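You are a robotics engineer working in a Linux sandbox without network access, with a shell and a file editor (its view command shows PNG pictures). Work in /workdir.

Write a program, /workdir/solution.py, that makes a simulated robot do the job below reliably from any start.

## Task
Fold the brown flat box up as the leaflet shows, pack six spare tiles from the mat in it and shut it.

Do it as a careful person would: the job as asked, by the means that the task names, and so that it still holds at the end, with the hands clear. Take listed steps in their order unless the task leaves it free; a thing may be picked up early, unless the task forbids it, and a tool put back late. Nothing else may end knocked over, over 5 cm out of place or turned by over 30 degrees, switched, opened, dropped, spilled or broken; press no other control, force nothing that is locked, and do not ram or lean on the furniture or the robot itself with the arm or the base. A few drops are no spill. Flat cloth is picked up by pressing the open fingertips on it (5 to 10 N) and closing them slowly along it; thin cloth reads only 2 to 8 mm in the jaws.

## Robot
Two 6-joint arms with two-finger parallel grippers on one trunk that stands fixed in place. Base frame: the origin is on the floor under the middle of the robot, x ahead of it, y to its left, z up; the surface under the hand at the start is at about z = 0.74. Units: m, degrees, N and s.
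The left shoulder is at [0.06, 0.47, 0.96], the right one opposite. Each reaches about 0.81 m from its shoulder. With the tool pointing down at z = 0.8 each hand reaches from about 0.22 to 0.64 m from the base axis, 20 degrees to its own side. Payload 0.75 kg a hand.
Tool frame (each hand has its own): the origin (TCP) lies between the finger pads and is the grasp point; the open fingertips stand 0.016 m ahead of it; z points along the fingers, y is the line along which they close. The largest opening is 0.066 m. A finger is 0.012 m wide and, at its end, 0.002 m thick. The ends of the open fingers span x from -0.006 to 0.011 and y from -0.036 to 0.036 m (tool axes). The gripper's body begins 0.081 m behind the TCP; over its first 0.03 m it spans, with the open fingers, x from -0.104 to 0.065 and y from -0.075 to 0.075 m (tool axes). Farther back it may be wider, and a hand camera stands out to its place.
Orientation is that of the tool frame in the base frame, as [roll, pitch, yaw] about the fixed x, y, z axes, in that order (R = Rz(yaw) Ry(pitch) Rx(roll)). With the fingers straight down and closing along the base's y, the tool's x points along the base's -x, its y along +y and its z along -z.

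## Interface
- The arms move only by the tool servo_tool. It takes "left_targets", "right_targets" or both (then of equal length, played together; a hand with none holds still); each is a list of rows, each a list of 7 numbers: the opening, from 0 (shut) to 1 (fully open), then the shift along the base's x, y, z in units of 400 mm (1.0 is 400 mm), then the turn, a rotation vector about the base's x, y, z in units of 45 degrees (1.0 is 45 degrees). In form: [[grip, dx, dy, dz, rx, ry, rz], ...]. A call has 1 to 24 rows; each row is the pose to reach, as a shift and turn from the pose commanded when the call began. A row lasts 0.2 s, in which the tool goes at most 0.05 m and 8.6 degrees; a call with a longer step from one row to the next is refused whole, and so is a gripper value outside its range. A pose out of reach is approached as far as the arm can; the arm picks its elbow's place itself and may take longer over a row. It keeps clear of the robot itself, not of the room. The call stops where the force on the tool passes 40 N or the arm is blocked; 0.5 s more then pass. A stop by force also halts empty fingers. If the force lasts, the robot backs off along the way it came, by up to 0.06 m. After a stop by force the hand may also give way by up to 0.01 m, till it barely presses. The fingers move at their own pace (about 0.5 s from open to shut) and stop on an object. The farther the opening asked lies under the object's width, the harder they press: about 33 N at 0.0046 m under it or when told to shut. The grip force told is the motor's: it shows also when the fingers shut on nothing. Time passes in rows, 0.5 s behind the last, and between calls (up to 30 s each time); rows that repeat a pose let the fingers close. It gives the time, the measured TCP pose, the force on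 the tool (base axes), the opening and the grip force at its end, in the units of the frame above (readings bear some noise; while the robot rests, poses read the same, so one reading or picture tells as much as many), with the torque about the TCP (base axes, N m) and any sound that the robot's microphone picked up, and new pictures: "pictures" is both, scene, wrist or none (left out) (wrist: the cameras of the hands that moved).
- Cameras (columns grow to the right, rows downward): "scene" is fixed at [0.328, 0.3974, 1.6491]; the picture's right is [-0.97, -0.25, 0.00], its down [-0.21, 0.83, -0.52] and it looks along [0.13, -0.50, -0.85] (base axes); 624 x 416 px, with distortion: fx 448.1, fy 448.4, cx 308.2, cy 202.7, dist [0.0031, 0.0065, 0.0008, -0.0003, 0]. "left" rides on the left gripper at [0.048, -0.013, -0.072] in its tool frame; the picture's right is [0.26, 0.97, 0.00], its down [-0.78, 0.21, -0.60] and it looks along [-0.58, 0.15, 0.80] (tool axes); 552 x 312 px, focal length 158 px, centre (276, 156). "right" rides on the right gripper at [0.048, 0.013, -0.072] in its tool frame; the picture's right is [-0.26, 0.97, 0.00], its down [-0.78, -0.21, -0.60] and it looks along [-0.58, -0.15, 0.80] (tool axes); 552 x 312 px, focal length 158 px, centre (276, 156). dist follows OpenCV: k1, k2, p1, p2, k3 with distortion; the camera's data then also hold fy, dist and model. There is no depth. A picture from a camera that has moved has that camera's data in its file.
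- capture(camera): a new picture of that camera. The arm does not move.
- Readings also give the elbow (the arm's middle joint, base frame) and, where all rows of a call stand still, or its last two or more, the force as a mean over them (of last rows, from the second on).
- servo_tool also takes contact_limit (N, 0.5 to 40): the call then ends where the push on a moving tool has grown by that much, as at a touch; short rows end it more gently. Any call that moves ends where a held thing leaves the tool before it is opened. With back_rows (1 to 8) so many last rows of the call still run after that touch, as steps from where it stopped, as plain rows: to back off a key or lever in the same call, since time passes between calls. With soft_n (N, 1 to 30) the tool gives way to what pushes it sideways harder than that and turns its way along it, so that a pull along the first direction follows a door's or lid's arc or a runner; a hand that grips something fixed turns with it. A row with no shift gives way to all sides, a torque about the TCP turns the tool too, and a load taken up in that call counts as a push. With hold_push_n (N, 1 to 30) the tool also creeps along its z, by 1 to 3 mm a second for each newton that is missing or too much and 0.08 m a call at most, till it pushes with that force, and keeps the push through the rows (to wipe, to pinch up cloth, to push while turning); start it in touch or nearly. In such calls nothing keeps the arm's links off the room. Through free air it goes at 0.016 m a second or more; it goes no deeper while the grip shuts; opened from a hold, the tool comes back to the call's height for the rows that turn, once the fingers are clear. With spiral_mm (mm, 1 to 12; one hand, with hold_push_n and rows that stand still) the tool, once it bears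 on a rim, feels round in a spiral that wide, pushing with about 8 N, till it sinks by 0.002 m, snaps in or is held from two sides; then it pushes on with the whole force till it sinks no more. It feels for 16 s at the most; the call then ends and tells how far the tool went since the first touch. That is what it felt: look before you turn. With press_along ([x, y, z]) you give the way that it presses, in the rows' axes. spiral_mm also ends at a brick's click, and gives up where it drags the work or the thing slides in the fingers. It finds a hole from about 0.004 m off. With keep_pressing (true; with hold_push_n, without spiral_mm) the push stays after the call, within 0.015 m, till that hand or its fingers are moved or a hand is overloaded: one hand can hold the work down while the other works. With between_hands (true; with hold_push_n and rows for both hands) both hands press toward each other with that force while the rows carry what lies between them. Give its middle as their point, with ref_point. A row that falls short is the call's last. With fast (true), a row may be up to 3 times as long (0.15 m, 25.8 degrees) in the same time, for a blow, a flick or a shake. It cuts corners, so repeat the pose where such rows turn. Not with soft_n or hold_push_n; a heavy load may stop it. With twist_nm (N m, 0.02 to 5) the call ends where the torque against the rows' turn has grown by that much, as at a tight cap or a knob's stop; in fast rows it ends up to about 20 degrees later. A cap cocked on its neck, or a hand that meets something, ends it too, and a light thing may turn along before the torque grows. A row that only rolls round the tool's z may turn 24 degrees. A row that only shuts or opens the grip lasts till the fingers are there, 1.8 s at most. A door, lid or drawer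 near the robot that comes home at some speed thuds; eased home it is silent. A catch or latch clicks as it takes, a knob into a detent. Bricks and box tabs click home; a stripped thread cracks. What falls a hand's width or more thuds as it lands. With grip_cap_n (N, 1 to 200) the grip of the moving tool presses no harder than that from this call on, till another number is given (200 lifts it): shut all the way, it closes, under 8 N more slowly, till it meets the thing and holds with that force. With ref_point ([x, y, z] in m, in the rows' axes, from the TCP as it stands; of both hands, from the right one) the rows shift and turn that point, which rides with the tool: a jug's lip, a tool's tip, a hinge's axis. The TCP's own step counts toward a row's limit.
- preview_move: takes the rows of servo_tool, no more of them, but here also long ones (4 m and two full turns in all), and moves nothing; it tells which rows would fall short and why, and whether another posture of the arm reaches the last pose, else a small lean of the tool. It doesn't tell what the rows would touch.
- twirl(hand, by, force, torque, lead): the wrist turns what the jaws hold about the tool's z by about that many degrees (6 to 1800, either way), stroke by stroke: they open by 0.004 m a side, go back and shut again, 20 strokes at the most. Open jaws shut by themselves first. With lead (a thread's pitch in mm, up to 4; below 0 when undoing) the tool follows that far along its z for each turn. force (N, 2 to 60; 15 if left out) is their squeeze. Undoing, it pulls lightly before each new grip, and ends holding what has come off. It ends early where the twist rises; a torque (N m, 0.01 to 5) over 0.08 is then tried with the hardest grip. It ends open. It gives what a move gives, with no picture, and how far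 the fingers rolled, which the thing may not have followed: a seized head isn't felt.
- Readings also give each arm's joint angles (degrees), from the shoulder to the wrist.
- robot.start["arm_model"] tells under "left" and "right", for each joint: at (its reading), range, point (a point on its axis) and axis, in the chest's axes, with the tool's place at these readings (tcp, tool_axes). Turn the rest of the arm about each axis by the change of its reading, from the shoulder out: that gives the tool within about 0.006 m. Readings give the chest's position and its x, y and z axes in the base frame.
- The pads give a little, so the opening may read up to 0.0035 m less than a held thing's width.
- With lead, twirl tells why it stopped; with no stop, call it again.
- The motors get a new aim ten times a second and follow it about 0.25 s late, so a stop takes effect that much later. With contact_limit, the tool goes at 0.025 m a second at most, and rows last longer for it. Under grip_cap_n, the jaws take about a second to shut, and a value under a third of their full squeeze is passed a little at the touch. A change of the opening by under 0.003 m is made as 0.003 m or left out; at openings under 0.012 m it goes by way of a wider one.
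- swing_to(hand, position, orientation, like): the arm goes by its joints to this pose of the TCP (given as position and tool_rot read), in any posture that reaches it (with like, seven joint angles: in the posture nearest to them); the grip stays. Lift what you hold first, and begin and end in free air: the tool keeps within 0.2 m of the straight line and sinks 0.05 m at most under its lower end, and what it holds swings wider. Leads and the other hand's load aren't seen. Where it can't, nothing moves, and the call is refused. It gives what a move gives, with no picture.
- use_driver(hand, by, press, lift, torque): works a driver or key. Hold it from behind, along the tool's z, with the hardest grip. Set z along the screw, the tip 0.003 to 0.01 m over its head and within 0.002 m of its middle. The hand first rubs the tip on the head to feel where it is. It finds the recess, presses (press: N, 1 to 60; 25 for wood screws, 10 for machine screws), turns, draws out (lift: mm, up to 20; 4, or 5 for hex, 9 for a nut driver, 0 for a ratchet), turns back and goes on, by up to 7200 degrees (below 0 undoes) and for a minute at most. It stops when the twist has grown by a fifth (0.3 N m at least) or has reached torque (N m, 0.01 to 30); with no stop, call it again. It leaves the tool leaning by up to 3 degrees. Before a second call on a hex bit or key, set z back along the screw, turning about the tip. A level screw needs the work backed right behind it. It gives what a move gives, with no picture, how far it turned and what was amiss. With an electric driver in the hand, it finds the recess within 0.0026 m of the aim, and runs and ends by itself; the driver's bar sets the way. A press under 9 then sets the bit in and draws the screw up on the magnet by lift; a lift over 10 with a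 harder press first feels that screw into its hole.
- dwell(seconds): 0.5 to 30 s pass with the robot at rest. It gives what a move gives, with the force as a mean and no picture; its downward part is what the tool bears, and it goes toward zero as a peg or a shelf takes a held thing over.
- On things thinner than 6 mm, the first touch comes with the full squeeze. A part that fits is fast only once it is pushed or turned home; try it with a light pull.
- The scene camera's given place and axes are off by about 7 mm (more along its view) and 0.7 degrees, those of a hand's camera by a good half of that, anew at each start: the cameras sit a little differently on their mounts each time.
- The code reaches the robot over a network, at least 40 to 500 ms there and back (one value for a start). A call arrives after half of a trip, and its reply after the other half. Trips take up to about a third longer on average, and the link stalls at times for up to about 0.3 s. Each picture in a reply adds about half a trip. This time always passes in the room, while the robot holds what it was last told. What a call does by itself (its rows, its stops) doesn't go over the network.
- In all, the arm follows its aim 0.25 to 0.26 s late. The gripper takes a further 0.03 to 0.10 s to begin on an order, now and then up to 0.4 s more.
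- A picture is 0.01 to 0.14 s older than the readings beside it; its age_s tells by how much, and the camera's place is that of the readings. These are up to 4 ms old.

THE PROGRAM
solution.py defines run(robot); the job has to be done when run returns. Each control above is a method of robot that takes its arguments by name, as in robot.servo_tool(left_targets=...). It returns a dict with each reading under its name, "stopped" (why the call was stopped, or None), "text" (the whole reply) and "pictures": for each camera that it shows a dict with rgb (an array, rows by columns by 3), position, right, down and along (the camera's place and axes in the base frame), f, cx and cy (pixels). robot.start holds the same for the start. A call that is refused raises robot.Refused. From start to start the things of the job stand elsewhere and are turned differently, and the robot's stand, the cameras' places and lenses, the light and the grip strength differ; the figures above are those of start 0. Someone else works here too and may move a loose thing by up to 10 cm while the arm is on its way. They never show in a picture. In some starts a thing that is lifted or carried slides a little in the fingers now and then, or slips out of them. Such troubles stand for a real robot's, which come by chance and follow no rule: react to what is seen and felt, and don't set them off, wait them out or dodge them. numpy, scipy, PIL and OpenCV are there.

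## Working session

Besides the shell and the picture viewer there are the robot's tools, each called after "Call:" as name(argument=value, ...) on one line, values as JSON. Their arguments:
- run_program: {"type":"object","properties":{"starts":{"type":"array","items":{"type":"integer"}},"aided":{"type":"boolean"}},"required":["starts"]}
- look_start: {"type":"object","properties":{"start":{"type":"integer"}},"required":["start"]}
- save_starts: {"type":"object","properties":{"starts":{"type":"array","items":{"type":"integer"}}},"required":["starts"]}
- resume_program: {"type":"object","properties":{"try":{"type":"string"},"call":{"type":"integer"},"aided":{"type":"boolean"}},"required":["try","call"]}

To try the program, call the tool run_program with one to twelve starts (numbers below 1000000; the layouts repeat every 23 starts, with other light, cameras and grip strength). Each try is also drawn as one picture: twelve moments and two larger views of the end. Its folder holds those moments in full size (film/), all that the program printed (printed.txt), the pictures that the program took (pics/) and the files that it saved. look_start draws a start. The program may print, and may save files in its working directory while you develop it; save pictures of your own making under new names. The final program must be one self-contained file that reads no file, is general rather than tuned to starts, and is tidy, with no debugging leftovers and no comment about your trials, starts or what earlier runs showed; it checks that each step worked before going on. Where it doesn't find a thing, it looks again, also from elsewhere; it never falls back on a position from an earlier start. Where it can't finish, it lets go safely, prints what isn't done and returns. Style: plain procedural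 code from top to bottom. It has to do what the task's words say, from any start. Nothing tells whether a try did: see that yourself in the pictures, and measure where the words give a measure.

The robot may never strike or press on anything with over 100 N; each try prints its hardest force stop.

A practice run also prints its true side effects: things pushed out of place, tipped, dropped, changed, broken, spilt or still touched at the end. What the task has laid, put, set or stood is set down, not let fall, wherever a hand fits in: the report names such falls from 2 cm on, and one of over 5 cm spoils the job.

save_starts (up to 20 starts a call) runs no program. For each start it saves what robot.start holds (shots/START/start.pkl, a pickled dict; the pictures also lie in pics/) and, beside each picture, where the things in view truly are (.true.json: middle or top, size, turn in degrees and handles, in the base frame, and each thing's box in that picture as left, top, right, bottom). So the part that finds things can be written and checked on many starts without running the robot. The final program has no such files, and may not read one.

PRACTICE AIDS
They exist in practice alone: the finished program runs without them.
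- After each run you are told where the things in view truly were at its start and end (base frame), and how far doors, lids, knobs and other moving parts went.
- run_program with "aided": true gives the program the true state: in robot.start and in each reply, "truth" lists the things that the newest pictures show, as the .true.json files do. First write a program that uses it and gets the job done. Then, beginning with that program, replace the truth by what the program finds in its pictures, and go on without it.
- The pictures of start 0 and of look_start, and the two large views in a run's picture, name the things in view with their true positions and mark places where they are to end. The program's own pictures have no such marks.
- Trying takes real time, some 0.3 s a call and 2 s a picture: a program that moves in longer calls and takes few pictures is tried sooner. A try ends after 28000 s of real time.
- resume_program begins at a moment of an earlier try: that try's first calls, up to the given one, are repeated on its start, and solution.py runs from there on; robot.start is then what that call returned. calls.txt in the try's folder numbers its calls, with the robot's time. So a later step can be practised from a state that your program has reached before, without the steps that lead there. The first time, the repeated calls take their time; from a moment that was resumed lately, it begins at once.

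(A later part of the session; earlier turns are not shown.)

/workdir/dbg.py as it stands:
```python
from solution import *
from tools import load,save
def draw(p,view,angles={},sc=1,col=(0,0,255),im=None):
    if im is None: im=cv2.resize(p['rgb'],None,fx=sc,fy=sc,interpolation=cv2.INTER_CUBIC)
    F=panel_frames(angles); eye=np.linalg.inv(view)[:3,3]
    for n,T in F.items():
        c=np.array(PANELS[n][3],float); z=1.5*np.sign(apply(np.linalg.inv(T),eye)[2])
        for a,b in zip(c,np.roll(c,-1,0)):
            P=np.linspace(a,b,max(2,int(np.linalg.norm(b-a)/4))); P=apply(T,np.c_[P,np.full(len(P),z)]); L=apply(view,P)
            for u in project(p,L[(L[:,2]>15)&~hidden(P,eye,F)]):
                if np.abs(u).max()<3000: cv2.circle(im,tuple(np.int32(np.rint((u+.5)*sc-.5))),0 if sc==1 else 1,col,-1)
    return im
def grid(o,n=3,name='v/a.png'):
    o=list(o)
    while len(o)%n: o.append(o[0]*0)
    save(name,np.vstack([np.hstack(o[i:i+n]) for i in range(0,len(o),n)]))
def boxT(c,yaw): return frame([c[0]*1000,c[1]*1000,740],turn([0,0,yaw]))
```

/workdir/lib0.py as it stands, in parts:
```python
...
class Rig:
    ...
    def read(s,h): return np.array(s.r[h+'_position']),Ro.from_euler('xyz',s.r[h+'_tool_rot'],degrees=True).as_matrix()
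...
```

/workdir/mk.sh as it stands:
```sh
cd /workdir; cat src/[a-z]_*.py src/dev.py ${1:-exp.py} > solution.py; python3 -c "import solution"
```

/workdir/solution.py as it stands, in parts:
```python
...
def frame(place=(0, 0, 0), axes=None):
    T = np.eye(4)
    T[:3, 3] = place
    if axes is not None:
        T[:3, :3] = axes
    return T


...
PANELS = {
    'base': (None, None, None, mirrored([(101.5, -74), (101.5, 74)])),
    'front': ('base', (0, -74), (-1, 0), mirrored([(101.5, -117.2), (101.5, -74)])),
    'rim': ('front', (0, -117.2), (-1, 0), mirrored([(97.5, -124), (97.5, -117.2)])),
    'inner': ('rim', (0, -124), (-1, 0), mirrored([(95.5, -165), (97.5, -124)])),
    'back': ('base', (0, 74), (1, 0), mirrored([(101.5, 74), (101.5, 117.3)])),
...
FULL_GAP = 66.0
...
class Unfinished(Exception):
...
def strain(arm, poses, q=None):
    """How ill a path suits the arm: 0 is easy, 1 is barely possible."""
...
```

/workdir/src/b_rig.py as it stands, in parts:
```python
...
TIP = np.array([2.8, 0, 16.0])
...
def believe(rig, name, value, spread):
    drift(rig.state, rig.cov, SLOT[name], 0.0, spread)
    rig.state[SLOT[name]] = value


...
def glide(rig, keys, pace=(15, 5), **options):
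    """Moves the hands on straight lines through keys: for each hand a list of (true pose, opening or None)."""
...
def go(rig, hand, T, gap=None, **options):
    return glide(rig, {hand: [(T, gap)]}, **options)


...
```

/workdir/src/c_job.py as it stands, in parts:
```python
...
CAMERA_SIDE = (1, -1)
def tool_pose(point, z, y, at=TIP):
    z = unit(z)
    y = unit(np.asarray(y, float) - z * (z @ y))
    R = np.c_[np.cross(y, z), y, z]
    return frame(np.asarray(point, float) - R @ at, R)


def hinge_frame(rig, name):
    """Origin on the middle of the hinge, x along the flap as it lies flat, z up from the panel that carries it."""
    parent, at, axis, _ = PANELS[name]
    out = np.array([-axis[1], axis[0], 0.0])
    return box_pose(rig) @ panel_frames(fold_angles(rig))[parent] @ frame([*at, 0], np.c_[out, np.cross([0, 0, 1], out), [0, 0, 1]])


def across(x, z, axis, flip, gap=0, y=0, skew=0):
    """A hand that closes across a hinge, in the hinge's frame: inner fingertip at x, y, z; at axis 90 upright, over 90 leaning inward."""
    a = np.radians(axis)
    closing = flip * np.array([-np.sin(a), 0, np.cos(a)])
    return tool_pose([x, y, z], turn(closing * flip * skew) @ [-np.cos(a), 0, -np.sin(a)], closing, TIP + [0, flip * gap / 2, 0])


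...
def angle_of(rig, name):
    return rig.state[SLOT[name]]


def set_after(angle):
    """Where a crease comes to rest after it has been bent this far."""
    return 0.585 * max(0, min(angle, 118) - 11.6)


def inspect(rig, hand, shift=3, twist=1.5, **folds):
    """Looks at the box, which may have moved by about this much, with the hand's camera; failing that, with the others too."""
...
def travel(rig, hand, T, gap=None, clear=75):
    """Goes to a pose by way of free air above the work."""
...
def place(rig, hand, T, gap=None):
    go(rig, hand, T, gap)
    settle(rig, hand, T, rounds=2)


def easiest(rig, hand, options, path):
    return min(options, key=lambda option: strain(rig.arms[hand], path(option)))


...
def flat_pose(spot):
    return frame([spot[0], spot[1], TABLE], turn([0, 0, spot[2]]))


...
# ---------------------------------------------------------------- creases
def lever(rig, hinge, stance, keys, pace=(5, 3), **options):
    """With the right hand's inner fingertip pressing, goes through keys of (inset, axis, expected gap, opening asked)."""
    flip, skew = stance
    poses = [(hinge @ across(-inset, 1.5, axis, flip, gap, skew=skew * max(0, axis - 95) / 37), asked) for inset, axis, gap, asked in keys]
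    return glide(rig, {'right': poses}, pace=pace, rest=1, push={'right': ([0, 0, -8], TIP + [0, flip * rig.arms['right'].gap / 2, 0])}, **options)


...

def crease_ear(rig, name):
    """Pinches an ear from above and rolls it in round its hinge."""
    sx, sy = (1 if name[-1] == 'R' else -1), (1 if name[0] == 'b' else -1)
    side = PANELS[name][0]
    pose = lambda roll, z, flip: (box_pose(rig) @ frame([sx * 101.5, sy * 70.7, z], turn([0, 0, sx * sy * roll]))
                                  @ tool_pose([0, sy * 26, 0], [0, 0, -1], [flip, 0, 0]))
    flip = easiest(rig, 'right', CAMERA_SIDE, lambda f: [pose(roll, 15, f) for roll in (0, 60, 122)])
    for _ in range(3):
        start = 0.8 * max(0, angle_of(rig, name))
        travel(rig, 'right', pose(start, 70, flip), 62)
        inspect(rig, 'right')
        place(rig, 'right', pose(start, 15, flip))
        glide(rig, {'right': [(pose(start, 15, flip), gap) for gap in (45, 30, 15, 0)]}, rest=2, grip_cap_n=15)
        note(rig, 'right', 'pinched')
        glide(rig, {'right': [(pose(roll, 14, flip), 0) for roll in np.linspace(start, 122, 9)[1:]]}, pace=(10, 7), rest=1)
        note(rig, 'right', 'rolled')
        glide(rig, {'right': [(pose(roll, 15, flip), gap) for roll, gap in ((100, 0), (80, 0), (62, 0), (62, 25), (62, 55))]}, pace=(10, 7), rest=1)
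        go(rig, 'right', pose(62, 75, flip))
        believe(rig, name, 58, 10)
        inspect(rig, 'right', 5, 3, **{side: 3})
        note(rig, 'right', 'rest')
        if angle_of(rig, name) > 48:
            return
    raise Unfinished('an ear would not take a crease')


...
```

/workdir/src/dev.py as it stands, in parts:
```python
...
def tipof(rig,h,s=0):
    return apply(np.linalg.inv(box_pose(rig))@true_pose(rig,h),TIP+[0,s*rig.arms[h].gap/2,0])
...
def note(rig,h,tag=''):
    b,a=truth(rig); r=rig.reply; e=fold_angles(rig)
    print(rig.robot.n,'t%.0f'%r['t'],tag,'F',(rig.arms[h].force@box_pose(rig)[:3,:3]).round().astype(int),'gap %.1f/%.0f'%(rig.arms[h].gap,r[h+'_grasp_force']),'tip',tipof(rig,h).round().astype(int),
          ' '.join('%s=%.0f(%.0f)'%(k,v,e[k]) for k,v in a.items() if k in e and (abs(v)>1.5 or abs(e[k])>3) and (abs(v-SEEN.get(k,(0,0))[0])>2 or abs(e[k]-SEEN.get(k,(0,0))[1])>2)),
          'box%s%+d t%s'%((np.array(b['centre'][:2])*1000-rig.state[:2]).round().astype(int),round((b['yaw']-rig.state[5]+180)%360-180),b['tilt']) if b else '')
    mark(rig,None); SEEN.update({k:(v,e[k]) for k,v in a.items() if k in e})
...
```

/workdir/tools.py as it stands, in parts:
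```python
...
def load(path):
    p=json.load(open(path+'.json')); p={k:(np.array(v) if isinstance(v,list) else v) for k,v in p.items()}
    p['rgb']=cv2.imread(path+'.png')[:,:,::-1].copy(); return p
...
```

Call:
resume_program(try="043_start14", call=332, aided=true)

```text
start 14: the program ran to its end; ended at 1202 s after 261 calls; force stops 0; side effects: none; picture: runs/044_start14/film.png
truly, at the start (base frame, m): brown flat box middle [0.416, -0.17, 0.741], turned -175.0 degrees; spare tile middle [0.389, 0.31, 0.757], turned 162.0 degrees; brown flat box inside top [0.416, -0.172, 0.743], turned -175.0 degrees; spare tile middle [0.434, 0.126, 0.757], turned 165.0 degrees; spare tile middle [0.352, 0.144, 0.757], turned 163.0 degrees; spare tile middle [0.452, 0.209, 0.757], turned 170.0 degrees; spare tile middle [0.37, 0.227, 0.757], turned 175.0 degrees; spare tile middle [0.471, 0.292, 0.757], turned 172.0 degrees; mat middle [0.411, 0.218, 0.744], turned 168.0 degrees; brown flat box right front ear middle [0.285, -0.084, 0.741], turned to -0.0 degrees (shut 90.0, open 0.0); brown flat box right side middle [0.293, -0.181, 0.741], turned to 0.0 degrees (shut 90.0, open 0.0); brown flat box wall top middle [0.405, -0.05, 0.741], turned to -0.0 degrees (shut 90.0, open 0.0); brown flat box front wall middle [0.407, -0.075, 0.741], turned to -0.0 degrees (shut 90.0, open 0.0); brown flat box inner wall middle [0.403, -0.026, 0.741], turned to 0.0 degrees (shut 90.0, open 0.0); brown flat box right back ear middle [0.302, -0.276, 0.741], turned to 0.0 degrees (shut 90.0, open 0.0); brown flat box back wall middle [0.424, -0.265, 0.741], turned to -0.0 degrees (shut 90.0, open 0.0)
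truly, at the end (base frame, m): brown flat box middle [0.388, -0.163, 0.742], turned -158.0 degrees; spare tile middle [0.389, 0.31, 0.757], turned 162.0 degrees; brown flat box inside top [0.388, -0.164, 0.743], turned -158.0 degrees; spare tile middle [0.452, 0.209, 0.757], turned 170.0 degrees; spare tile middle [0.37, 0.227, 0.757], turned 175.0 degrees; spare tile middle [0.471, 0.292, 0.757], turned 172.0 degrees; brown flat box lid flap middle [0.492, -0.414, 0.742], turned to 0.3 degrees (shut 90.0, open 0.0); brown flat box lid middle [0.459, -0.335, 0.741], turned to 0.0 degrees (shut 90.0, open 0.0); brown flat box left lid wing middle [0.556, -0.298, 0.756], turned to 64.7 degrees (shut 90.0, open 0.0); brown flat box right lid wing middle [0.362, -0.378, 0.755], turned to 55.8 degrees (shut 90.0, open 0.0); brown flat box back wall middle [0.424, -0.251, 0.742], turned to -0.0 degrees (shut 90.0, open 0.0); brown flat box left back ear middle [0.495, -0.209, 0.763], turned to 57.5 degrees (shut 90.0, open 0.0); brown flat box right back ear middle [0.345, -0.27, 0.763], turned to 58.9 degrees (shut 90.0, open 0.0); mat middle [0.411, 0.218, 0.744], turned 168.0 degrees; brown flat box left side middle [0.482, -0.124, 0.763], turned to 89.1 degrees (shut 90.0, open 0.0); brown flat box right side middle [0.294, -0.201, 0.763], turned to 89.1 degrees (shut 90.0, open 0.0)
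truly, parts that move: brown flat box right front ear turns from 90 (shut) to 0 (open) degrees: -0 at the start, -0 to -0 on the way, -0 at the end; brown flat box right side turns from 90 (shut) to 0 (open) degrees: 0 at the start, 0 to 89.5 on the way, 89.1 at the end; brown flat box wall top turns from 90 (shut) to 0 (open) degrees: -0 at the start, -0 to 90.8 on the way, 90.8 at the end; brown flat box front wall turns from 90 (shut) to 0 (open) degrees: -0 at the start, -0 to 89.4 on the way, 89.3 at the end; brown flat box inner wall turns from 90 (shut) to 0 (open) degrees: 0 at the start, 0 to 99.6 on the way, 88.3 at the end; brown flat box right back ear turns from 90 (shut) to 0 (open) degrees: 0 at the start, 0 to 59 on the way, 58.9 at the end; brown flat box back wall turns from 90 (shut) to 0 (open) degrees: -0 at the start, -0.3 to -0 on the way, -0 at the end; brown flat box left side turns from 90 (shut) to 0 (open) degrees: 88.4 at the start, 88.4 to 89.1 on the way, 89.1 at the end
13] gap 20.9/6 tip [-100  184   13] wingL=88(37) box[-4  1]+1 t0
461 t909 rest F [ 0  0 -3] gap 49.2/0 tip [-115  186   48] wingL=46(47) box[-4  1]+0 t0
470 t926 shut F [ 6  0 24] gap 13.1/8 tip [-97 188   3] wingL=78(46) box[-1  3]+0 t0
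471 t930 top F [ 2  0 16] gap 2.5/8 tip [-93 187   7] wingL=124(46) box[-4  2]+0 t0
475 t938 rest F [ 0  0 -2] gap 48.5/0 tip [-114  190   49] wingL=65(65) box[-3  2]+0 t0
487 t960 shut F [-4  2 15] gap 41.9/9 tip [  2 270   1]  box[0 0]+0 t0
489 t967 top F [4 0 5] gap 0.0/19 tip [  2 256   5]  box[ 4 -5]+0 t0
493 t975 rest F [ 0 -1 -3] gap 49.7/0 tip [  2 271  50] tuck=0(4) box[0 1]+0 t0
500 t989 shut F [-5  2 14] gap 41.9/9 tip [  1 271   1]  box[ 0 -1]+0 t0
502 t996 top F [ 4 -1  6] gap 0.0/8 tip [  2 257   5]  box[ 3 -5]+0 t0
506 t1004 rest F [ 1  0 -3] gap 50.1/0 tip [  1 271  50]  box[-3  1]+0 t0
513 t1018 shut F [-3  2 17] gap 41.4/10 tip [  2 271   2]  box[-1  0]+0 t0
515 t1025 top F [5 0 7] gap 0.0/19 tip [  2 257   5]  box[ 2 -5]+0 t0
519 t1033 rest F [ 0 -1 -2] gap 49.9/0 tip [  0 273  49]  box[-2  1]+0 t0
526 t1047 shut F [-5  3 15] gap 43.2/10 tip [  4 269   1]  box[-1  1]+0 t0
528 t1054 top F [ 5 -1  6] gap 0.0/0 tip [  3 256   5]  box[ 2 -4]+0 t0
   FIX 532 tuck 0 11
532 t1062 rest F [ 1 -1 -3] gap 49.7/0 tip [  3 273  48]  box[-1  1]+0 t0
537 t1074 shut F [-4  2 15] gap 42.1/9 tip [  3 270   1]  box[0 1]+0 t0
539 t1081 top F [4 0 5] gap 0.0/18 tip [  2 256   5]  box[ 4 -4]+0 t0
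543 t1090 rest F [ 0 -1 -3] gap 49.7/0 tip [  4 272  49] tuck=0(6) box[-1  1]+0 t0
551 t1104 shut F [-4  1 13] gap 42.3/9 tip [  2 269   1]  box[-1  0]+0 t0
553 t1111 top F [ 5 -1  6] gap 0.0/1 tip [  2 257   5]  box[ 3 -5]+0 t0
557 t1120 rest F [ 0  0 -2] gap 49.9/0 tip [  1 272  49]  box[-2  1]+0 t0
   FIX 561 tuck 0 7
564 t1133 shut F [-5 -4 17] gap 0.0/5 tip [  1 259   3]  box[ 0 -5]+0 t0
565 t1138 top F [ 7  7 17] gap 0.0/4 tip [  1 258   5]  box[ 0 -5]+0 t0
569 t1145 rest F [ 0  0 -3] gap 49.7/0 tip [ -2 273  49] tuck=0(5) box[-2  1]+0 t0
576 t1159 shut F [-5  2 17] gap 41.9/9 tip [  2 270   1]  box[-1  0]+0 t0
578 t1166 top F [ 4 -1  5] gap 0.0/17 tip [  2 257   5]  box[ 2 -6]+0 t0
582 t1174 rest F [ 1  0 -3] gap 49.9/0 tip [  2 272  49]  box[-2  1]+0 t0
587 t1186 shut F [-5  1 18] gap 41.9/8 tip [  2 269   1]  box[-1  1]+0 t0
589 t1193 top F [ 5 -1  6] gap 0.0/0 tip [  2 256   5]  box[ 3 -4]-1 t0
593 t1201 rest F [ 0 -2 -3] gap 49.9/0 tip [ -1 273  49]  box[-2  1]+0 t0
UNFINISHED the tuck would not take a crease
MARK 593 end
```

```bash
cd /workdir; head -45 runs/044_start14/printed.txt | cut -c1-150
```

```text
350 t679 moved F [ 1  0 -3] gap 62.1/0 tip [99 -2 68] sideR=90(91) bearR=59(59) rim=91(90) inner=88(89) front=89(90) bearL=58(58) box[5 5]+0 t0
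363 t701 shut F [ 7  0 21] gap 39.8/9 tip [112 186   1]  box[2 1]+0 t0
365 t708 top F [4 1 3] gap 0.0/3 tip [103 185   6]  box[-3 -2]-1 t0
   FIX 369 wingR 1 8
369 t716 rest F [ 1  1 -3] gap 48.5/0 tip [115 186  51]  box[5 2]+0 t0
374 t728 shut F [ 9  0 21] gap 38.2/10 tip [113 186   1] wingR=1(4) box[4 0]+0 t0
376 t735 top F [13  1 25] gap 35.2/7 tip [105 186  17] wingR=50(4) box[4 0]+0 t0
   FIX 380 wingR 22 10
380 t742 rest F [ 0  0 -3] gap 49.0/0 tip [111 185  49] wingR=22(22) box[2 2]-1 t0
388 t756 shut F [ 3  0 13] gap 33.4/8 tip [112 186   2]  box[2 0]-1 t0
390 t763 top F [10  2 19] gap 28.3/6 tip [105 188  15] wingR=73(21) box[3 1]-1 t0
   FIX 394 wingR 37 28
394 t770 rest F [ 0  0 -4] gap 48.5/0 tip [117 187  50] wingR=37(37) box[2 2]+0 t0
400 t780 shut F [-2  1 12] gap 15.4/7 tip [106 186   2] wingR=62(33) box[2 1]+0 t0
401 t784 top F [ 8  3 23] gap 10.1/10 tip [ 90 185   8] wingR=106(33) box[-12   8]+6 t0
405 t793 rest F [ 0  1 -3] gap 48.8/0 tip [112 185  51] wingR=56(52) box[-3  1]+0 t0
417 t815 shut F [-10   1  16] gap 38.6/9 tip [-111  186    2] sideL=89(90) box[-2  2]+0 t0
419 t822 top F [ 3  0 10] gap 12.2/0 tip [-100  186   10] wingL=11(0) box[0 1]+1 t0
   FIX 423 wingL 11 75
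423 t829 rest F [ 0  0 -3] gap 49.0/0 tip [-115  189   48] wingL=11(11) box[0 3]+0 t0
431 t844 shut F [-8  0 16] gap 42.6/8 tip [-108  187    3]  box[-1  3]-1 t0
433 t850 top F [-9 -1 17] gap 31.5/7 tip [-105  186   17] wingL=58(11) box[-3  2]-1 t0
437 t858 rest F [ 0  0 -3] gap 49.5/0 tip [-115  184   47] wingL=25(25) box[-4  2]+0 t0
443 t870 shut F [-7  0 17] gap 38.9/10 tip [-107  186    3]  box[-3  2]+0 t0
445 t876 top F [-4 -2 12] gap 26.5/6 tip [-103  183   15] wingL=75(25) box[-3  2]+0 t0
449 t883 rest F [ 0  0 -2] gap 49.0/0 tip [-115  186   49] wingL=37(37) box[-4  1]+0 t0
455 t896 shut F [-4 -1 18] gap 34.3/8 tip [-104  186    3]  box[-4  1]+1 t0
457 t902 top F [-1 -1 13] gap 20.9/6 tip [-100  184   13] wingL=88(37) box[-4  1]+1 t0
461 t909 rest F [ 0  0 -3] gap 49.2/0 tip [-115  186   48] wingL=46(47) box[-4  1]+0 t0
470 t926 shut F [ 6  0 24] gap 13.1/8 tip [-97 188   3] wingL=78(46) box[-1  3]+0 t0
471 t930 top F [ 2  0 16] gap 2.5/8 tip [-93 187   7] wingL=124(46) box[-4  2]+0 t0
475 t938 rest F [ 0  0 -2] gap 48.5/0 tip [-114  190   49] wingL=65(65) box[-3  2]+0 t0
487 t960 shut F [-4  2 15] gap 41.9/9 tip [  2 270   1]  box[0 0]+0 t0
489 t967 top F [4 0 5] gap 0.0/19 tip [  2 256   5]  box[ 4 -5]+0 t0
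493 t975 rest F [ 0 -1 -3] gap 49.7/0 tip [  2 271  50] tuck=0(4) box[0 1]+0 t0
500 t989 shut F [-5  2 14] gap 41.9/9 tip [  1 271   1]  box[ 0 -1]+0 t0
502 t996 top F [ 4 -1  6] gap 0.0/8 tip [  2 257   5]  box[ 3 -5]+0 t0
506 t1004 rest F [ 1  0 -3] gap 50.1/0 tip [  1 271  50]  box[-3  1]+0 t0
513 t1018 shut F [-3  2 17] gap 41.4/10 tip [  2 271   2]  box[-1  0]+0 t0
515 t1025 top F [5 0 7] gap 0.0/19 tip [  2 257   5]  box[ 2 -5]+0 t0
519 t1033 rest F [ 0 -1 -2] gap 49.9/0 tip [  0 273  49]  box[-2  1]+0 t0
526 t1047 shut F [-5  3 15] gap 43.2/10 tip [  4 269   1]  box[-1  1]+0 t0
528 t1054 top F [ 5 -1  6] gap 0.0/0 tip [  3 256   5]  box[ 2 -4]+0 t0
   FIX 532 tuck 0 11
532 t1062 rest F [ 1 -1 -3] gap 49.7/0 tip [  3 273  48]  box[-1  1]+0 t0
```

```bash
cd /workdir; cat > exp.py <<'E'
RESUME=('044',593)
def experiment(rig):
    name='tuck'; length=34; inset=22; top=134; N=12; P=12
    arm, home = rig.arms['right'], hinge_frame(rig, name)
    stance = easiest(rig, 'right', [(flip, skew) for skew in (0, 20, -20) for flip in CAMERA_SIDE],
                     lambda s: [home @ across(-inset, 0, axis, s[0], 40, skew=s[1] * (axis - 95) / 37) for axis in (95, top)])
    print(stance)
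    wide=66
    pose = lambda z, axis=90: hinge_frame(rig, name) @ across(-inset, z, axis, stance[0], wide)
    def lv(keys,pace=(5,3),**o):
        flip, skew = stance
        poses = [(hinge @ across(-i, 1.5, axis, flip, gap, skew=skew * max(0, axis - 95) / 37), asked) for i, axis, gap, asked in keys]
        glide(rig, {'right': poses}, pace=pace, rest=1, push={'right': ([0, 0, -P], TIP + [0, flip * arm.gap / 2, 0])}, **o)
    def nt(t):
        note(rig,'right',t+' in%s out%s'%((tipof(rig,'right',stance[0])[1:]-[255.3,0]).round(),(tipof(rig,'right',-stance[0])[1:]-[255.3,0]).round()))
    for k in range(3):
        angle = angle_of(rig, name)
        if angle>55: break
        axis = 87 if angle < 7 else 90
        place(rig, 'right', pose(20, axis), wide)
        inspect(rig, 'right', 1, 0.5)
        place(rig, 'right', pose(7, axis))
        hinge, span = hinge_frame(rig, name), length * np.cos(np.radians(angle)) + inset
        lv([(inset, axis, wide, wide)], grip_cap_n=N)
        lv([(inset, axis, span, span - 8), (inset, axis, span, 0)]); nt('shut')
        for a in (95,102,116,top):
            lv([(inset, a, arm.gap-3, 0)], pace=(5,2)); nt(str(a))
            if arm.gap<3: break
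        lv([(inset, a-2, arm.gap, arm.gap), (inset, a-8, wide, wide), (inset, 95, wide, wide)], pace=(4, 4))
        go(rig, 'right', pose(50))
        believe(rig, name, 30, 15)
        inspect(rig, 'right', 4, 3)
        note(rig, 'right', 'rest')
E
sh mk.sh
```

```text
(no output)
```

Call:
resume_program(try="044_start14", call=593, aided=true)

```text
start 14: the program ran to its end; ended at 1292 s after 41 calls; force stops 0; side effects: none; picture: runs/045_start14/film.png
truly, at the start (base frame, m): brown flat box middle [0.416, -0.17, 0.741], turned -175.0 degrees; spare tile middle [0.389, 0.31, 0.757], turned 162.0 degrees; brown flat box inside top [0.416, -0.172, 0.743], turned -175.0 degrees; spare tile middle [0.434, 0.126, 0.757], turned 165.0 degrees; spare tile middle [0.352, 0.144, 0.757], turned 163.0 degrees; spare tile middle [0.452, 0.209, 0.757], turned 170.0 degrees; spare tile middle [0.37, 0.227, 0.757], turned 175.0 degrees; spare tile middle [0.471, 0.292, 0.757], turned 172.0 degrees; mat middle [0.411, 0.218, 0.744], turned 168.0 degrees; brown flat box right front ear middle [0.285, -0.084, 0.741], turned to -0.0 degrees (shut 90.0, open 0.0); brown flat box right side middle [0.293, -0.181, 0.741], turned to 0.0 degrees (shut 90.0, open 0.0); brown flat box wall top middle [0.405, -0.05, 0.741], turned to -0.0 degrees (shut 90.0, open 0.0); brown flat box front wall middle [0.407, -0.075, 0.741], turned to -0.0 degrees (shut 90.0, open 0.0); brown flat box inner wall middle [0.403, -0.026, 0.741], turned to 0.0 degrees (shut 90.0, open 0.0); brown flat box right back ear middle [0.302, -0.276, 0.741], turned to 0.0 degrees (shut 90.0, open 0.0); brown flat box back wall middle [0.424, -0.265, 0.741], turned to -0.0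 degrees (shut 90.0, open 0.0)
truly, at the end (base frame, m): brown flat box middle [0.372, -0.114, 0.741], turned -159.0 degrees; spare tile middle [0.389, 0.31, 0.757], turned 162.0 degrees; brown flat box inside top [0.373, -0.116, 0.743], turned -159.0 degrees; spare tile middle [0.452, 0.209, 0.757], turned 170.0 degrees; spare tile middle [0.471, 0.292, 0.757], turned 172.0 degrees; brown flat box lid flap middle [0.471, -0.365, 0.752], turned to 35.9 degrees (shut 90.0, open 0.0); brown flat box lid middle [0.441, -0.288, 0.741], turned to -0.0 degrees (shut 90.0, open 0.0); brown flat box left lid wing middle [0.538, -0.252, 0.756], turned to 64.7 degrees (shut 90.0, open 0.0); brown flat box right lid wing middle [0.343, -0.329, 0.755], turned to 55.8 degrees (shut 90.0, open 0.0); brown flat box back wall middle [0.408, -0.203, 0.741], turned to -0.0 degrees (shut 90.0, open 0.0); brown flat box left back ear middle [0.479, -0.163, 0.763], turned to 57.5 degrees (shut 90.0, open 0.0); brown flat box right back ear middle [0.328, -0.222, 0.763], turned to 58.7 degrees (shut 90.0, open 0.0); mat middle [0.411, 0.218, 0.744], turned 168.0 degrees; brown flat box left side middle [0.467, -0.077, 0.763], turned to 89.1 degrees (shut 90.0, open 0.0); brown flat box right side middle [0.278, -0.152, 0.763], turned to 89.1 degrees (shut 90.0, open 0.0); brown flat box wall top middle [0.346, -0.048, 0.784], turned to 90.7 degrees (shut 90.0, open 0.0)
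truly, parts that move: brown flat box right front ear turns from 90 (shut) to 0 (open) degrees: -0 at the start, -0 to -0 on the way, -0 at the end; brown flat box right side turns from 90 (shut) to 0 (open) degrees: 0 at the start, 0 to 89.5 on the way, 89.1 at the end; brown flat box wall top turns from 90 (shut) to 0 (open) degrees: -0 at the start, -0 to 90.8 on the way, 90.7 at the end; brown flat box front wall turns from 90 (shut) to 0 (open) degrees: -0 at the start, -0 to 89.3 on the way, 89.3 at the end; brown flat box inner wall turns from 90 (shut) to 0 (open) degrees: 0 at the start, 0 to 88.3 on the way, 88.3 at the end; brown flat box right back ear turns from 90 (shut) to 0 (open) degrees: 0 at the start, 0 to 59 on the way, 58.7 at the end; brown flat box back wall turns from 90 (shut) to 0 (open) degrees: -0 at the start, -0.2 to -0 on the way, -0 at the end; brown flat box left side turns from 90 (shut) to 0 (open) degrees: 89.1 at the start, 89.1 to 89.1 on the way, 89.1 at the end
(1, 0)
598 t1213 shut in[-20.   2.] out[35.  0.] F [-4  3 22] gap 55.9/11 tip [  3 263   1] tuck=1(6) wingL=65(64) wingR=56(53) bearL=58(58) bearR=59(59) box[-2  1]+0 t0
599 t1216 95 in[-21.   2.] out[35.  7.] F [-5  5 20] gap 55.4/11 tip [  3 262   5] tuck=14(6) box[-2  1]+0 t0
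600 t1218 102 in[-20.   3.] out[33. 14.] F [-7  5 20] gap 54.5/11 tip [  3 262   9] tuck=24(6) box[-2  1]+0 t0
601 t1220 116 in[-13.   4.] out[25. 23.] F [ 0  4 17] gap 43.0/7 tip [  3 261  13] tuck=39(6) box[-3  4]+0 t0
602 t1223 134 in[-9.  4.] out[-9.  4.] F [3 3 7] gap 0.0/19 tip [  7 246   4] tuck=15(6) box[-6 11]+0 t0
606 t1231 rest F [ 0 -1 -3] gap 66.0/0 tip [  1 284  49] tuck=14(12) box[-3  2]+0 t0
612 t1244 shut in[-21.   2.] out[34.  3.] F [-3  1 20] gap 55.0/12 tip [  3 262   3]  box[-3  2]+0 t0
613 t1246 95 in[-22.   3.] out[33.  8.] F [-3  2 23] gap 54.3/12 tip [  3 261   5] tuck=23(13) box[-3  2]+0 t0
614 t1248 102 in[-22.   3.] out[30. 14.] F [-4  2 21] gap 52.9/10 tip [  3 260   9] tuck=34(13) box[-3  2]+0 t0
615 t1251 116 in[-8.  4.] out[21. 18.] F [ 3  6 15] gap 32.2/7 tip [  3 262  11] tuck=40(13) box[-5  9]+0 t0
616 t1255 134 in[-12.   4.] out[10. 26.] F [ 8  9 25] gap 31.5/11 tip [  2 254  15] tuck=57(13) box[-5 14]-1 t0
619 t1260 rest F [ 1 -1 -3] gap 65.5/0 tip [  0 283  50] tuck=26(24) box[-4  3]-1 t0
627 t1275 shut in[-21.   3.] out[31.  3.] F [-2  0 25] gap 52.2/12 tip [  2 260   3]  box[-3  2]-1 t0
628 t1278 95 in[-22.   3.] out[29.  7.] F [-2  1 25] gap 51.1/11 tip [  2 259   5] tuck=35(25) box[-3  2]-1 t0
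629 t1279 102 in[-21.   3.] out[26. 13.] F [-4  3 20] gap 47.8/10 tip [  2 258   8] tuck=46(25) box[-3  2]-1 t0
630 t1282 116 in[-7.  4.] out[19. 17.] F [ 5  7 17] gap 29.2/12 tip [  3 261  10] tuck=53(25) box[-6  8]-1 t0
631 t1286 134 in[-13.   4.] out[ 8. 24.] F [ 6  9 24] gap 28.3/12 tip [  1 253  14] tuck=72(25) box[-7 13]-1 t0
634 t1292 rest F [ 0  0 -2] gap 66.0/0 tip [ -3 282  50] tuck=36(37) box[-2  3]+0 t0
MARK 634 end
```

```bash
cd /workdir; python3 - <<'E'
s=open('exp.py').read()
s=s.replace("N=12; P=12","N=12; P=15")
s=s.replace("lv([(inset, axis, wide, wide)], grip_cap_n=N)","lv([(inset, axis, wide, wide)], grip_cap_n=N if angle<12 else 7)")
s=s.replace("for a in (95,102,116,top):\n            lv([(inset, a, arm.gap-3, 0)], pace=(5,2)); nt(str(a))",
"for a in (97,110,122,top):\n            lv([(inset, a, arm.gap-(1 if a<100 else 4), 0)], pace=(5,2), **(dict(grip_cap_n=6.5) if a>100 else {})); nt(str(a))")
open('exp.py','w').write(s)
E
sh mk.sh
```

```text
(no output)
```

Call:
resume_program(try="044_start14", call=593, aided=true)

```text
start 14: the program ran to its end; ended at 1285 s after 38 calls; force stops 0; side effects: none; picture: runs/046_start14/film.png
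truly, at the start (base frame, m): brown flat box middle [0.416, -0.17, 0.741], turned -175.0 degrees; spare tile middle [0.389, 0.31, 0.757], turned 162.0 degrees; brown flat box inside top [0.416, -0.172, 0.743], turned -175.0 degrees; spare tile middle [0.434, 0.126, 0.757], turned 165.0 degrees; spare tile middle [0.352, 0.144, 0.757], turned 163.0 degrees; spare tile middle [0.452, 0.209, 0.757], turned 170.0 degrees; spare tile middle [0.37, 0.227, 0.757], turned 175.0 degrees; spare tile middle [0.471, 0.292, 0.757], turned 172.0 degrees; mat middle [0.411, 0.218, 0.744], turned 168.0 degrees; brown flat box right front ear middle [0.285, -0.084, 0.741], turned to -0.0 degrees (shut 90.0, open 0.0); brown flat box right side middle [0.293, -0.181, 0.741], turned to 0.0 degrees (shut 90.0, open 0.0); brown flat box wall top middle [0.405, -0.05, 0.741], turned to -0.0 degrees (shut 90.0, open 0.0); brown flat box front wall middle [0.407, -0.075, 0.741], turned to -0.0 degrees (shut 90.0, open 0.0); brown flat box inner wall middle [0.403, -0.026, 0.741], turned to 0.0 degrees (shut 90.0, open 0.0); brown flat box right back ear middle [0.302, -0.276, 0.741], turned to 0.0 degrees (shut 90.0, open 0.0); brown flat box back wall middle [0.424, -0.265, 0.741], turned to -0.0 degrees (shut 90.0, open 0.0)
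truly, at the end (base frame, m): brown flat box middle [0.389, -0.165, 0.742], turned -158.0 degrees; spare tile middle [0.389, 0.31, 0.757], turned 162.0 degrees; brown flat box inside top [0.389, -0.167, 0.743], turned -158.0 degrees; spare tile middle [0.352, 0.144, 0.757], turned 163.0 degrees; spare tile middle [0.452, 0.209, 0.757], turned 170.0 degrees; spare tile middle [0.37, 0.227, 0.757], turned 175.0 degrees; spare tile middle [0.471, 0.292, 0.757], turned 172.0 degrees; brown flat box lid flap middle [0.483, -0.404, 0.759], turned to 83.7 degrees (shut 90.0, open 0.0); brown flat box lid middle [0.457, -0.338, 0.741], turned to 0.0 degrees (shut 90.0, open 0.0); brown flat box left lid wing middle [0.555, -0.303, 0.756], turned to 64.7 degrees (shut 90.0, open 0.0); brown flat box right lid wing middle [0.359, -0.38, 0.755], turned to 55.8 degrees (shut 90.0, open 0.0); brown flat box back wall middle [0.424, -0.254, 0.742], turned to -0.0 degrees (shut 90.0, open 0.0); brown flat box left back ear middle [0.495, -0.213, 0.763], turned to 57.5 degrees (shut 90.0, open 0.0); brown flat box right back ear middle [0.344, -0.272, 0.763], turned to 58.9 degrees (shut 90.0, open 0.0); mat middle [0.411, 0.218, 0.744], turned 168.0 degrees; brown flat box left side middle [0.483, -0.128, 0.763], turned to 89.1 degrees (shut 90.0, open 0.0)
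truly, parts that move: brown flat box right front ear turns from 90 (shut) to 0 (open) degrees: -0 at the start, -0 to -0 on the way, -0 at the end; brown flat box right side turns from 90 (shut) to 0 (open) degrees: 0 at the start, 0 to 89.1 on the way, 89.1 at the end; brown flat box wall top turns from 90 (shut) to 0 (open) degrees: -0 at the start, -0 to -0 on the way, -0 at the end; brown flat box front wall turns from 90 (shut) to 0 (open) degrees: -0 at the start, -0 to -0 on the way, -0 at the end; brown flat box inner wall turns from 90 (shut) to 0 (open) degrees: 0 at the start, 0 to 0 on the way, 0 at the end; brown flat box right back ear turns from 90 (shut) to 0 (open) degrees: 0 at the start, 0 to 58.9 on the way, 58.9 at the end; brown flat box back wall turns from 90 (shut) to 0 (open) degrees: -0 at the start, -0 to -0 on the way, -0 at the end; brown flat box lid flap turns from 90 (shut) to 0 (open) degrees: 0.3 at the start, 0.3 to 156.4 on the way, 83.7 at the end
(1, 0)
599 t1214 shut in[-20.   2.] out[36. -0.] F [-4  1 20] gap 56.4/12 tip [  3 264   1] tuck=1(6) wingL=65(64) wingR=56(53) bearR=59(59) sideL=89(90) sideR=89(91) box[-1  0]+0 t0
600 t1217 97 in[-20.   3.] out[35. 10.] F [-7  4 23] gap 55.4/12 tip [  3 263   6] tuck=16(6) box[-1  0]+0 t0
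601 t1219 110 in[-19.   3.] out[16. 16.] F [ 0 -6 19] gap 37.0/0 tip [  3 254   9] tuck=8(6) box[-1 -1]+0 t0
602 t1222 122 in[-12.   3.] out[-12.   3.] F [ 2 -2 15] gap 0.0/18 tip [  4 243   3]  box[ 1 -7]+0 t0
   FIX 605 tuck 8 16
605 t1228 rest F [ 0 -1 -2] gap 66.0/0 tip [  0 263  48] bearL=58(58) box[-3  0]+0 t0
611 t1241 shut in[-21.   2.] out[35.  3.] F [-7  2 19] gap 55.7/12 tip [  0 262   3]  box[-2  0]+0 t0
612 t1243 97 in[-21.   3.] out[34.  9.] F [-7  3 22] gap 55.2/10 tip [  0 262   6] tuck=19(9) box[-2  0]+0 t0
613 t1245 110 in[-20.   3.] out[29. 21.] F [-2  5 21] gap 52.2/6 tip [  0 259  12] tuck=40(9) box[-2  0]+0 t0
614 t1247 122 in[-20.   4.] out[21. 29.] F [ 5  2 24] gap 48.5/6 tip [  0 255  16] tuck=59(9) box[-2  0]+0 t0
615 t1250 134 in[-20.   4.] out[11. 34.] F [ 6  3 24] gap 43.0/7 tip [  0 251  19] tuck=77(9) box[-2  0]+0 t0
618 t1256 rest F [ 0  0 -3] gap 66.0/0 tip [ -4 267  48] tuck=38(37) box[-1  2]+1 t0
624 t1268 shut in[-22.   2.] out[27.  3.] F [-4  1 25] gap 48.8/6 tip [  2 257   3]  box[-1  2]+0 t0
625 t1270 97 in[-22.   3.] out[23.  8.] F [-3  0 27] gap 45.3/5 tip [  2 256   5] tuck=53(36) box[-1  2]+0 t0
626 t1273 110 in[-22.   3.] out[ 4. 13.] F [ 1 -4 19] gap 27.8/3 tip [  2 247   8] tuck=95(36) box[-1  2]+0 t0
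627 t1276 122 in[-21.   4.] out[-8. 12.] F [ 8 -1 24] gap 15.4/3 tip [  1 241   8] tuck=135(36) box[-1  2]+0 t0
628 t1278 134 in[-20.   4.] out[-15.   9.] F [ 8  3 26] gap 7.6/11 tip [  1 238   7] tuck=156(36) box[-1  2]+0 t0
   FIX 631 tuck 84 35
631 t1285 rest F [ 0  0 -3] gap 66.0/0 tip [  1 269  48] tuck=84(84) box[-3  0]+0 t0
MARK 631 end
```

```bash
cd /workdir
cat t8.py; python3 - <<'E'
import json,glob,numpy as np
for s in range(23):
    f=glob.glob('shots/%d/pics/*scene.true.json'%s)[0]
    d=json.load(open(f)); d=d if isinstance(d,list) else d.get('things',d)
    o=[]
    for t in d:
        n=t['name']
        if n.startswith('brown flat box ') or 'tile' in n: continue
        o.append('%s%s/%s'%(n[:14],[round(v*1000) for v in t.get('centre',t.get('top'))[:2]],t.get('yaw')))
    print(s,' '.join(o))
E
```

```text
from dbg import *
import json
o=[]
for s in range(23):
    p=load('shots/%d/pics/000_scene'%s); th=json.load(open('shots/%d/pics/000_scene.true.json'%s))['things']
    Y,X=np.meshgrid(np.arange(450,-700,-4.),np.arange(950,50,-4.)); P=np.dstack([X,Y,X*0+740])
    im=cv2.remap(p['rgb'],project(p,apply(np.linalg.inv(camera_frame(p)),P)).astype(np.float32),None,cv2.INTER_AREA)
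    f=lambda x,y:(int((450-y)/4),int((950-x)/4))
    for x in range(200,900,100):
        for y in range(-600,401,100): cv2.circle(im,f(x,y),2 if (x,y)==(400,-200) else 1,(0,0,255),-1)
    b=[t for t in th if t['name']=='brown flat box']
    if b:
        B=boxT(b[0]['centre'],b[0]['yaw'])
        for n in PANELS: cv2.polylines(im,[np.array([f(*q[:2]) for q in apply(B,np.c_[np.array(PANELS[n][3]),np.zeros(len(PANELS[n][3]))])])],True,(255,0,255),1)
    cv2.putText(im,str(s),(3,18),0,.6,(255,0,0),2); o.append(im)
grid(o,6)
0 brown flat box[436, -271]/171.0 mat[448, 131]/-11.0
1 brown flat box[419, -244]/141.0 mat[423, 122]/5.0
2 brown flat box[391, -255]/-108.0 mat[414, 111]/148.0
3 brown flat box[390, -268]/-178.0 mat[382, 115]/-38.0
4 brown flat box[347, -269]/-61.0 mat[395, 141]/131.0
5 brown flat box[325, -78]/-57.0
6 brown flat box[364, -171]/168.0 mat[382, 170]/172.0
7 brown flat box[306, -36]/-108.0
8 brown flat box[433, -313]/-142.0 mat[407, 101]/14.0
9 brown flat box[426, -254]/145.0 mat[412, 132]/-47.0
10 brown flat box[470, -132]/179.0 mat[414, 195]/-160.0
11 brown flat box[465, -266]/-123.0 mat[386, 130]/-34.0
12 brown flat box[406, -203]/-130.0 mat[414, 125]/-84.0
13 brown flat box[328, -102]/-62.0
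14 brown flat box[416, -170]/-175.0 mat[411, 218]/168.0
15 brown flat box[339, -96]/-116.0 mat[420, 206]/175.0
16 brown flat box[344, -164]/-86.0
17 brown flat box[373, -130]/-95.0 mat[463, 188]/135.0
18 brown flat box[379, -144]/-96.0 mat[372, 246]/3.0
19 brown flat box[405, -42]/-161.0 mat[397, 247]/102.0
20 brown flat box[332, -88]/176.0 mat[396, 245]/112.0
21 brown flat box[443, -140]/166.0 mat[452, 179]/84.0
22 brown flat box[405, -144]/140.0 mat[425, 193]/2.0
```

```bash
cd /workdir; python3 t8.py
```

```text
(no output)
```

View /workdir/v/a.png

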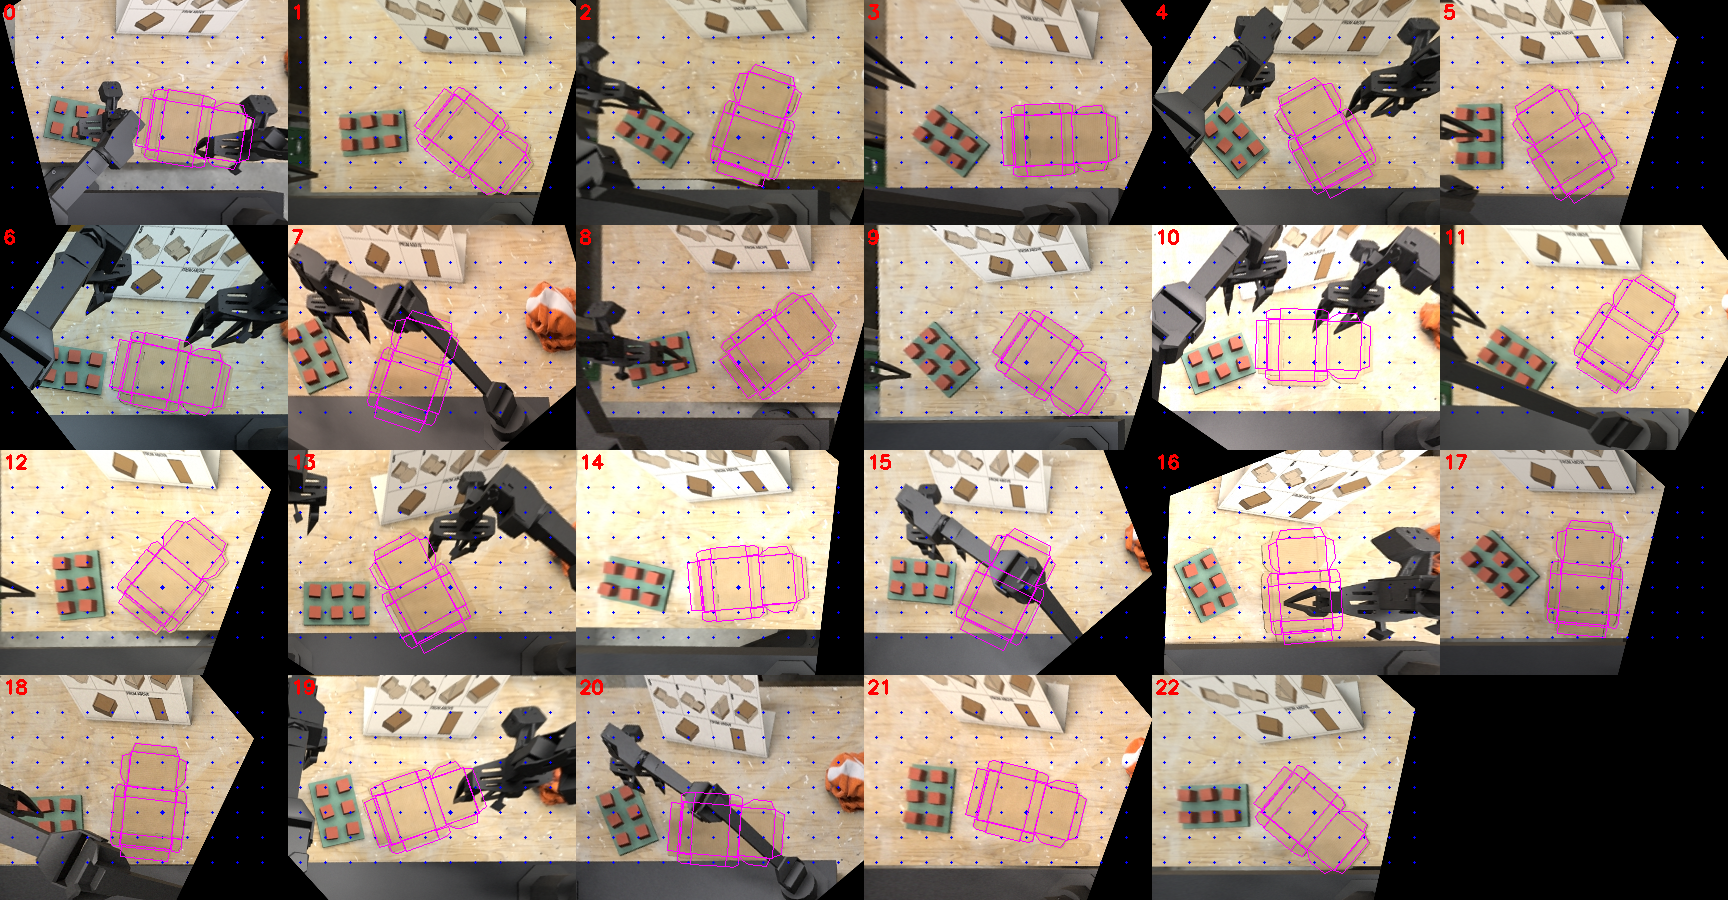

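```bash
cd /workdir; python3 - <<'E'
s=open('src/c_job.py').read()
a=s.index("def lever(rig"); b=s.index("def crease_ear(")
s=s[:a]+'''def lever(rig, hinge, stance, inset, keys, pace=(5, 2.5), **options):
    """With the right hand's inner fingertip pressing inside the hinge, goes through keys of (axis, expected gap, opening asked)."""
    flip, skew = stance
    poses = [(hinge @ across(-inset, 1.5, axis, flip, gap, skew=skew * max(0, axis - 95) / 37), asked) for axis, gap, asked in keys]
    glide(rig, {'right': poses}, pace=pace, rest=1, push={'right': ([0, 0, -14], TIP + [0, flip * rig.arms['right'].gap / 2, 0])}, **options)


def stroke(rig, hinge, stance, inset, length, angle, axes, squeeze):
    """Shuts the jaws on a flap's edge, leans the hand through these axes and lets go. Returns where the flap should come to rest."""
    arm, span = rig.arms['right'], inset + length * np.cos(np.radians(angle))
    lever(rig, hinge, stance, inset, [(axes[0], FULL_GAP, FULL_GAP)], grip_cap_n=squeeze)
    lever(rig, hinge, stance, inset, [(axes[0], span, span - 8), (axes[0], span, 0)])
    note(rig, 'right', 'shut')
    for axis in axes[1:]:
        lever(rig, hinge, stance, inset, [(axis, max(0, arm.gap - (1 if axis < 100 else 4)), 0)])
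        if arm.gap < 2:
            break
    note(rig, 'right', 'top')
    tried, a = np.radians(np.arange(0, 170)), np.radians(axis)
    gaps = np.where(tried < a, inset * np.sin(a) + length * np.sin(a - np.maximum(tried, a - np.pi / 2)) + 2, inset * np.sin(tried) / np.cos(tried - a))
    reached = 0 if arm.gap < 2 else np.argmin(np.abs(gaps - arm.gap))
    lever(rig, hinge, stance, inset, [(axis - 2, arm.gap, arm.gap), (axis - 8, FULL_GAP, FULL_GAP), (92, FULL_GAP, FULL_GAP)], pace=(4, 4))
    return max(angle, set_after(reached))


def crease_flap(rig, name, length, wanted, top=134):
    """With one fingertip inside a hinge and the other at the flap's edge, levers the flap up, stroke by stroke,
    till the jaws can shut on it and fold it so far over that it comes to rest at the wanted angle."""
    home = hinge_frame(rig, name)
    stance = easiest(rig, 'right', [(flip, skew) for skew in (0, 20, -20) for flip in CAMERA_SIDE],
                     lambda s: [home @ across(-20, 0, axis, s[0], 40, skew=s[1] * (axis - 95) / 37) for axis in (90, top)])
    last_inset = max(12, (length * np.sin(np.radians(wanted / 0.585 + 11.6 - top)) + 3) / np.sin(np.radians(top)))
    pose = lambda inset, z, axis=90: hinge_frame(rig, name) @ across(-inset, z, axis, stance[0], FULL_GAP)
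    travel(rig, 'right', pose(12, 70), FULL_GAP)
    inspect(rig, 'right')
    for _ in range(7):
        angle = angle_of(rig, name)
        if angle > wanted - 5:
            return
        inset = min(last_inset, FULL_GAP - 8 - length * np.cos(np.radians(angle)))
        axis = 87 if angle < 8 else 90
        place(rig, 'right', pose(inset, 20, axis), FULL_GAP)
        inspect(rig, 'right', 1, 0.5)
        place(rig, 'right', pose(inset, 7, axis))
        hinge = hinge_frame(rig, name)
        if angle < 8:
            angle = stroke(rig, hinge, stance, inset, length, angle, (87, 96, 107), 12)
        if angle > 4:
            angle = stroke(rig, hinge, stance, inset, length, angle, (90, 98, 110, 122, top), 7)
        go(rig, 'right', pose(inset, 55))
        believe(rig, name, angle, 7)
        inspect(rig, 'right', 4, 3, **({'inner': 3} if name == 'rim' else {}))
        note(rig, 'right', 'rest')
        if inset == last_inset and angle_of(rig, name) > 60:
            last_inset += 0.9 * (wanted - angle_of(rig, name))
    raise Unfinished('the %s would not take a crease' % name)


'''+s[b:]
s=s.replace("min(angle, 118) - 11.6","angle - 11.6")
open('src/c_job.py','w').write(s)
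E
cat > exp.py <<'E'
def experiment(rig): pass
E
sh mk.sh; cat > scan3.py <<'E'
from solution import *
import sys
rig=pickle.load(open('runs/046_start14/mark631.pkl','rb'))
def H(B,name):
    parent, at, axis, _ = PANELS[name]; out = np.array([-axis[1], axis[0], 0.0])
    return B @ frame([*at, 1.5], np.c_[out, np.cross([0, 0, 1], out), [0, 0, 1]])
R,L=rig.arms['right'],rig.arms['left']
for spot in [(350,-170,238),(365,-165,238),(365,-160,245),(350,-155,250),(360,-175,230),(345,-165,225)]:
    B=flat_pose(spot); o=[]
    for n in ('wingR','wingL','tuck'):
        o.append(min(strain(R,[H(B,n)@across(-24,z,a,f,g,skew=s*max(0,a-95)/37) for z,a,g in ((70,90,66),(0,87,66),(0,134,20))]) for f in (1,-1) for s in (0,20,-20)))
    Hf=H(B,'front')
    for y in (40,-40,65,-65):
      best=min((strain(L,[Hf@across(x,z,a,f,g,y=y,skew=s) for x,z,a,g in ((50,100,85,40),(40,60,70,40),(-10,60,70,40),(-35,45,80,45),(-25,10,90,30),(-8,6,90,12))]),f,s) for f in (1,-1) for s in (-32,-24,24,32))
      o.append('y%d %.2f/%d/%d'%(y,*best))
    t=min(max(strain(R,[B@tool_pose([x,y,z],[0,0,-1],[0,f,0]) for z in (80,10)]) for x in (-52,52) for y in (-15,40)) for f in (1,-1))
    print(spot,[round(v,2) if not isinstance(v,str) else v for v in o],'tiles %.2f'%t)
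E
python3 scan3.py
```

```text
(350, -170, 238) [np.float64(0.37), np.float64(1.63), np.float64(0.4), 'y40 3.13/1/-24', 'y-40 0.76/-1/-32', 'y65 4.53/-1/-32', 'y-65 0.57/-1/-32'] tiles 0.21
(365, -165, 238) [np.float64(0.44), np.float64(6.15), np.float64(0.49), 'y40 6.01/1/-24', 'y-40 0.90/-1/-32', 'y65 14.67/-1/-32', 'y-65 0.65/-1/-32'] tiles 0.22
(365, -160, 245) [np.float64(0.52), np.float64(9.25), np.float64(1.45), 'y40 3.22/1/-32', 'y-40 0.53/-1/-32', 'y65 3.09/-1/-32', 'y-65 0.43/-1/-32'] tiles 0.23
(350, -155, 250) [np.float64(0.49), np.float64(12.86), np.float64(2.51), 'y40 3.50/-1/-32', 'y-40 1.21/-1/-32', 'y65 60.00/-1/-32', 'y-65 0.64/-1/-32'] tiles 0.22
(360, -175, 230) [np.float64(0.35), np.float64(0.91), np.float64(0.38), 'y40 3.06/-1/-32', 'y-40 13.28/-1/32', 'y65 60.00/-1/-32', 'y-65 14.16/-1/-32'] tiles 0.21
(345, -165, 225) [np.float64(0.31), np.float64(0.48), np.float64(0.36), 'y40 26.76/1/24', 'y-40 3.42/-1/32', 'y65 3.20/-1/-24', 'y-65 3.93/1/-32'] tiles 0.20
```

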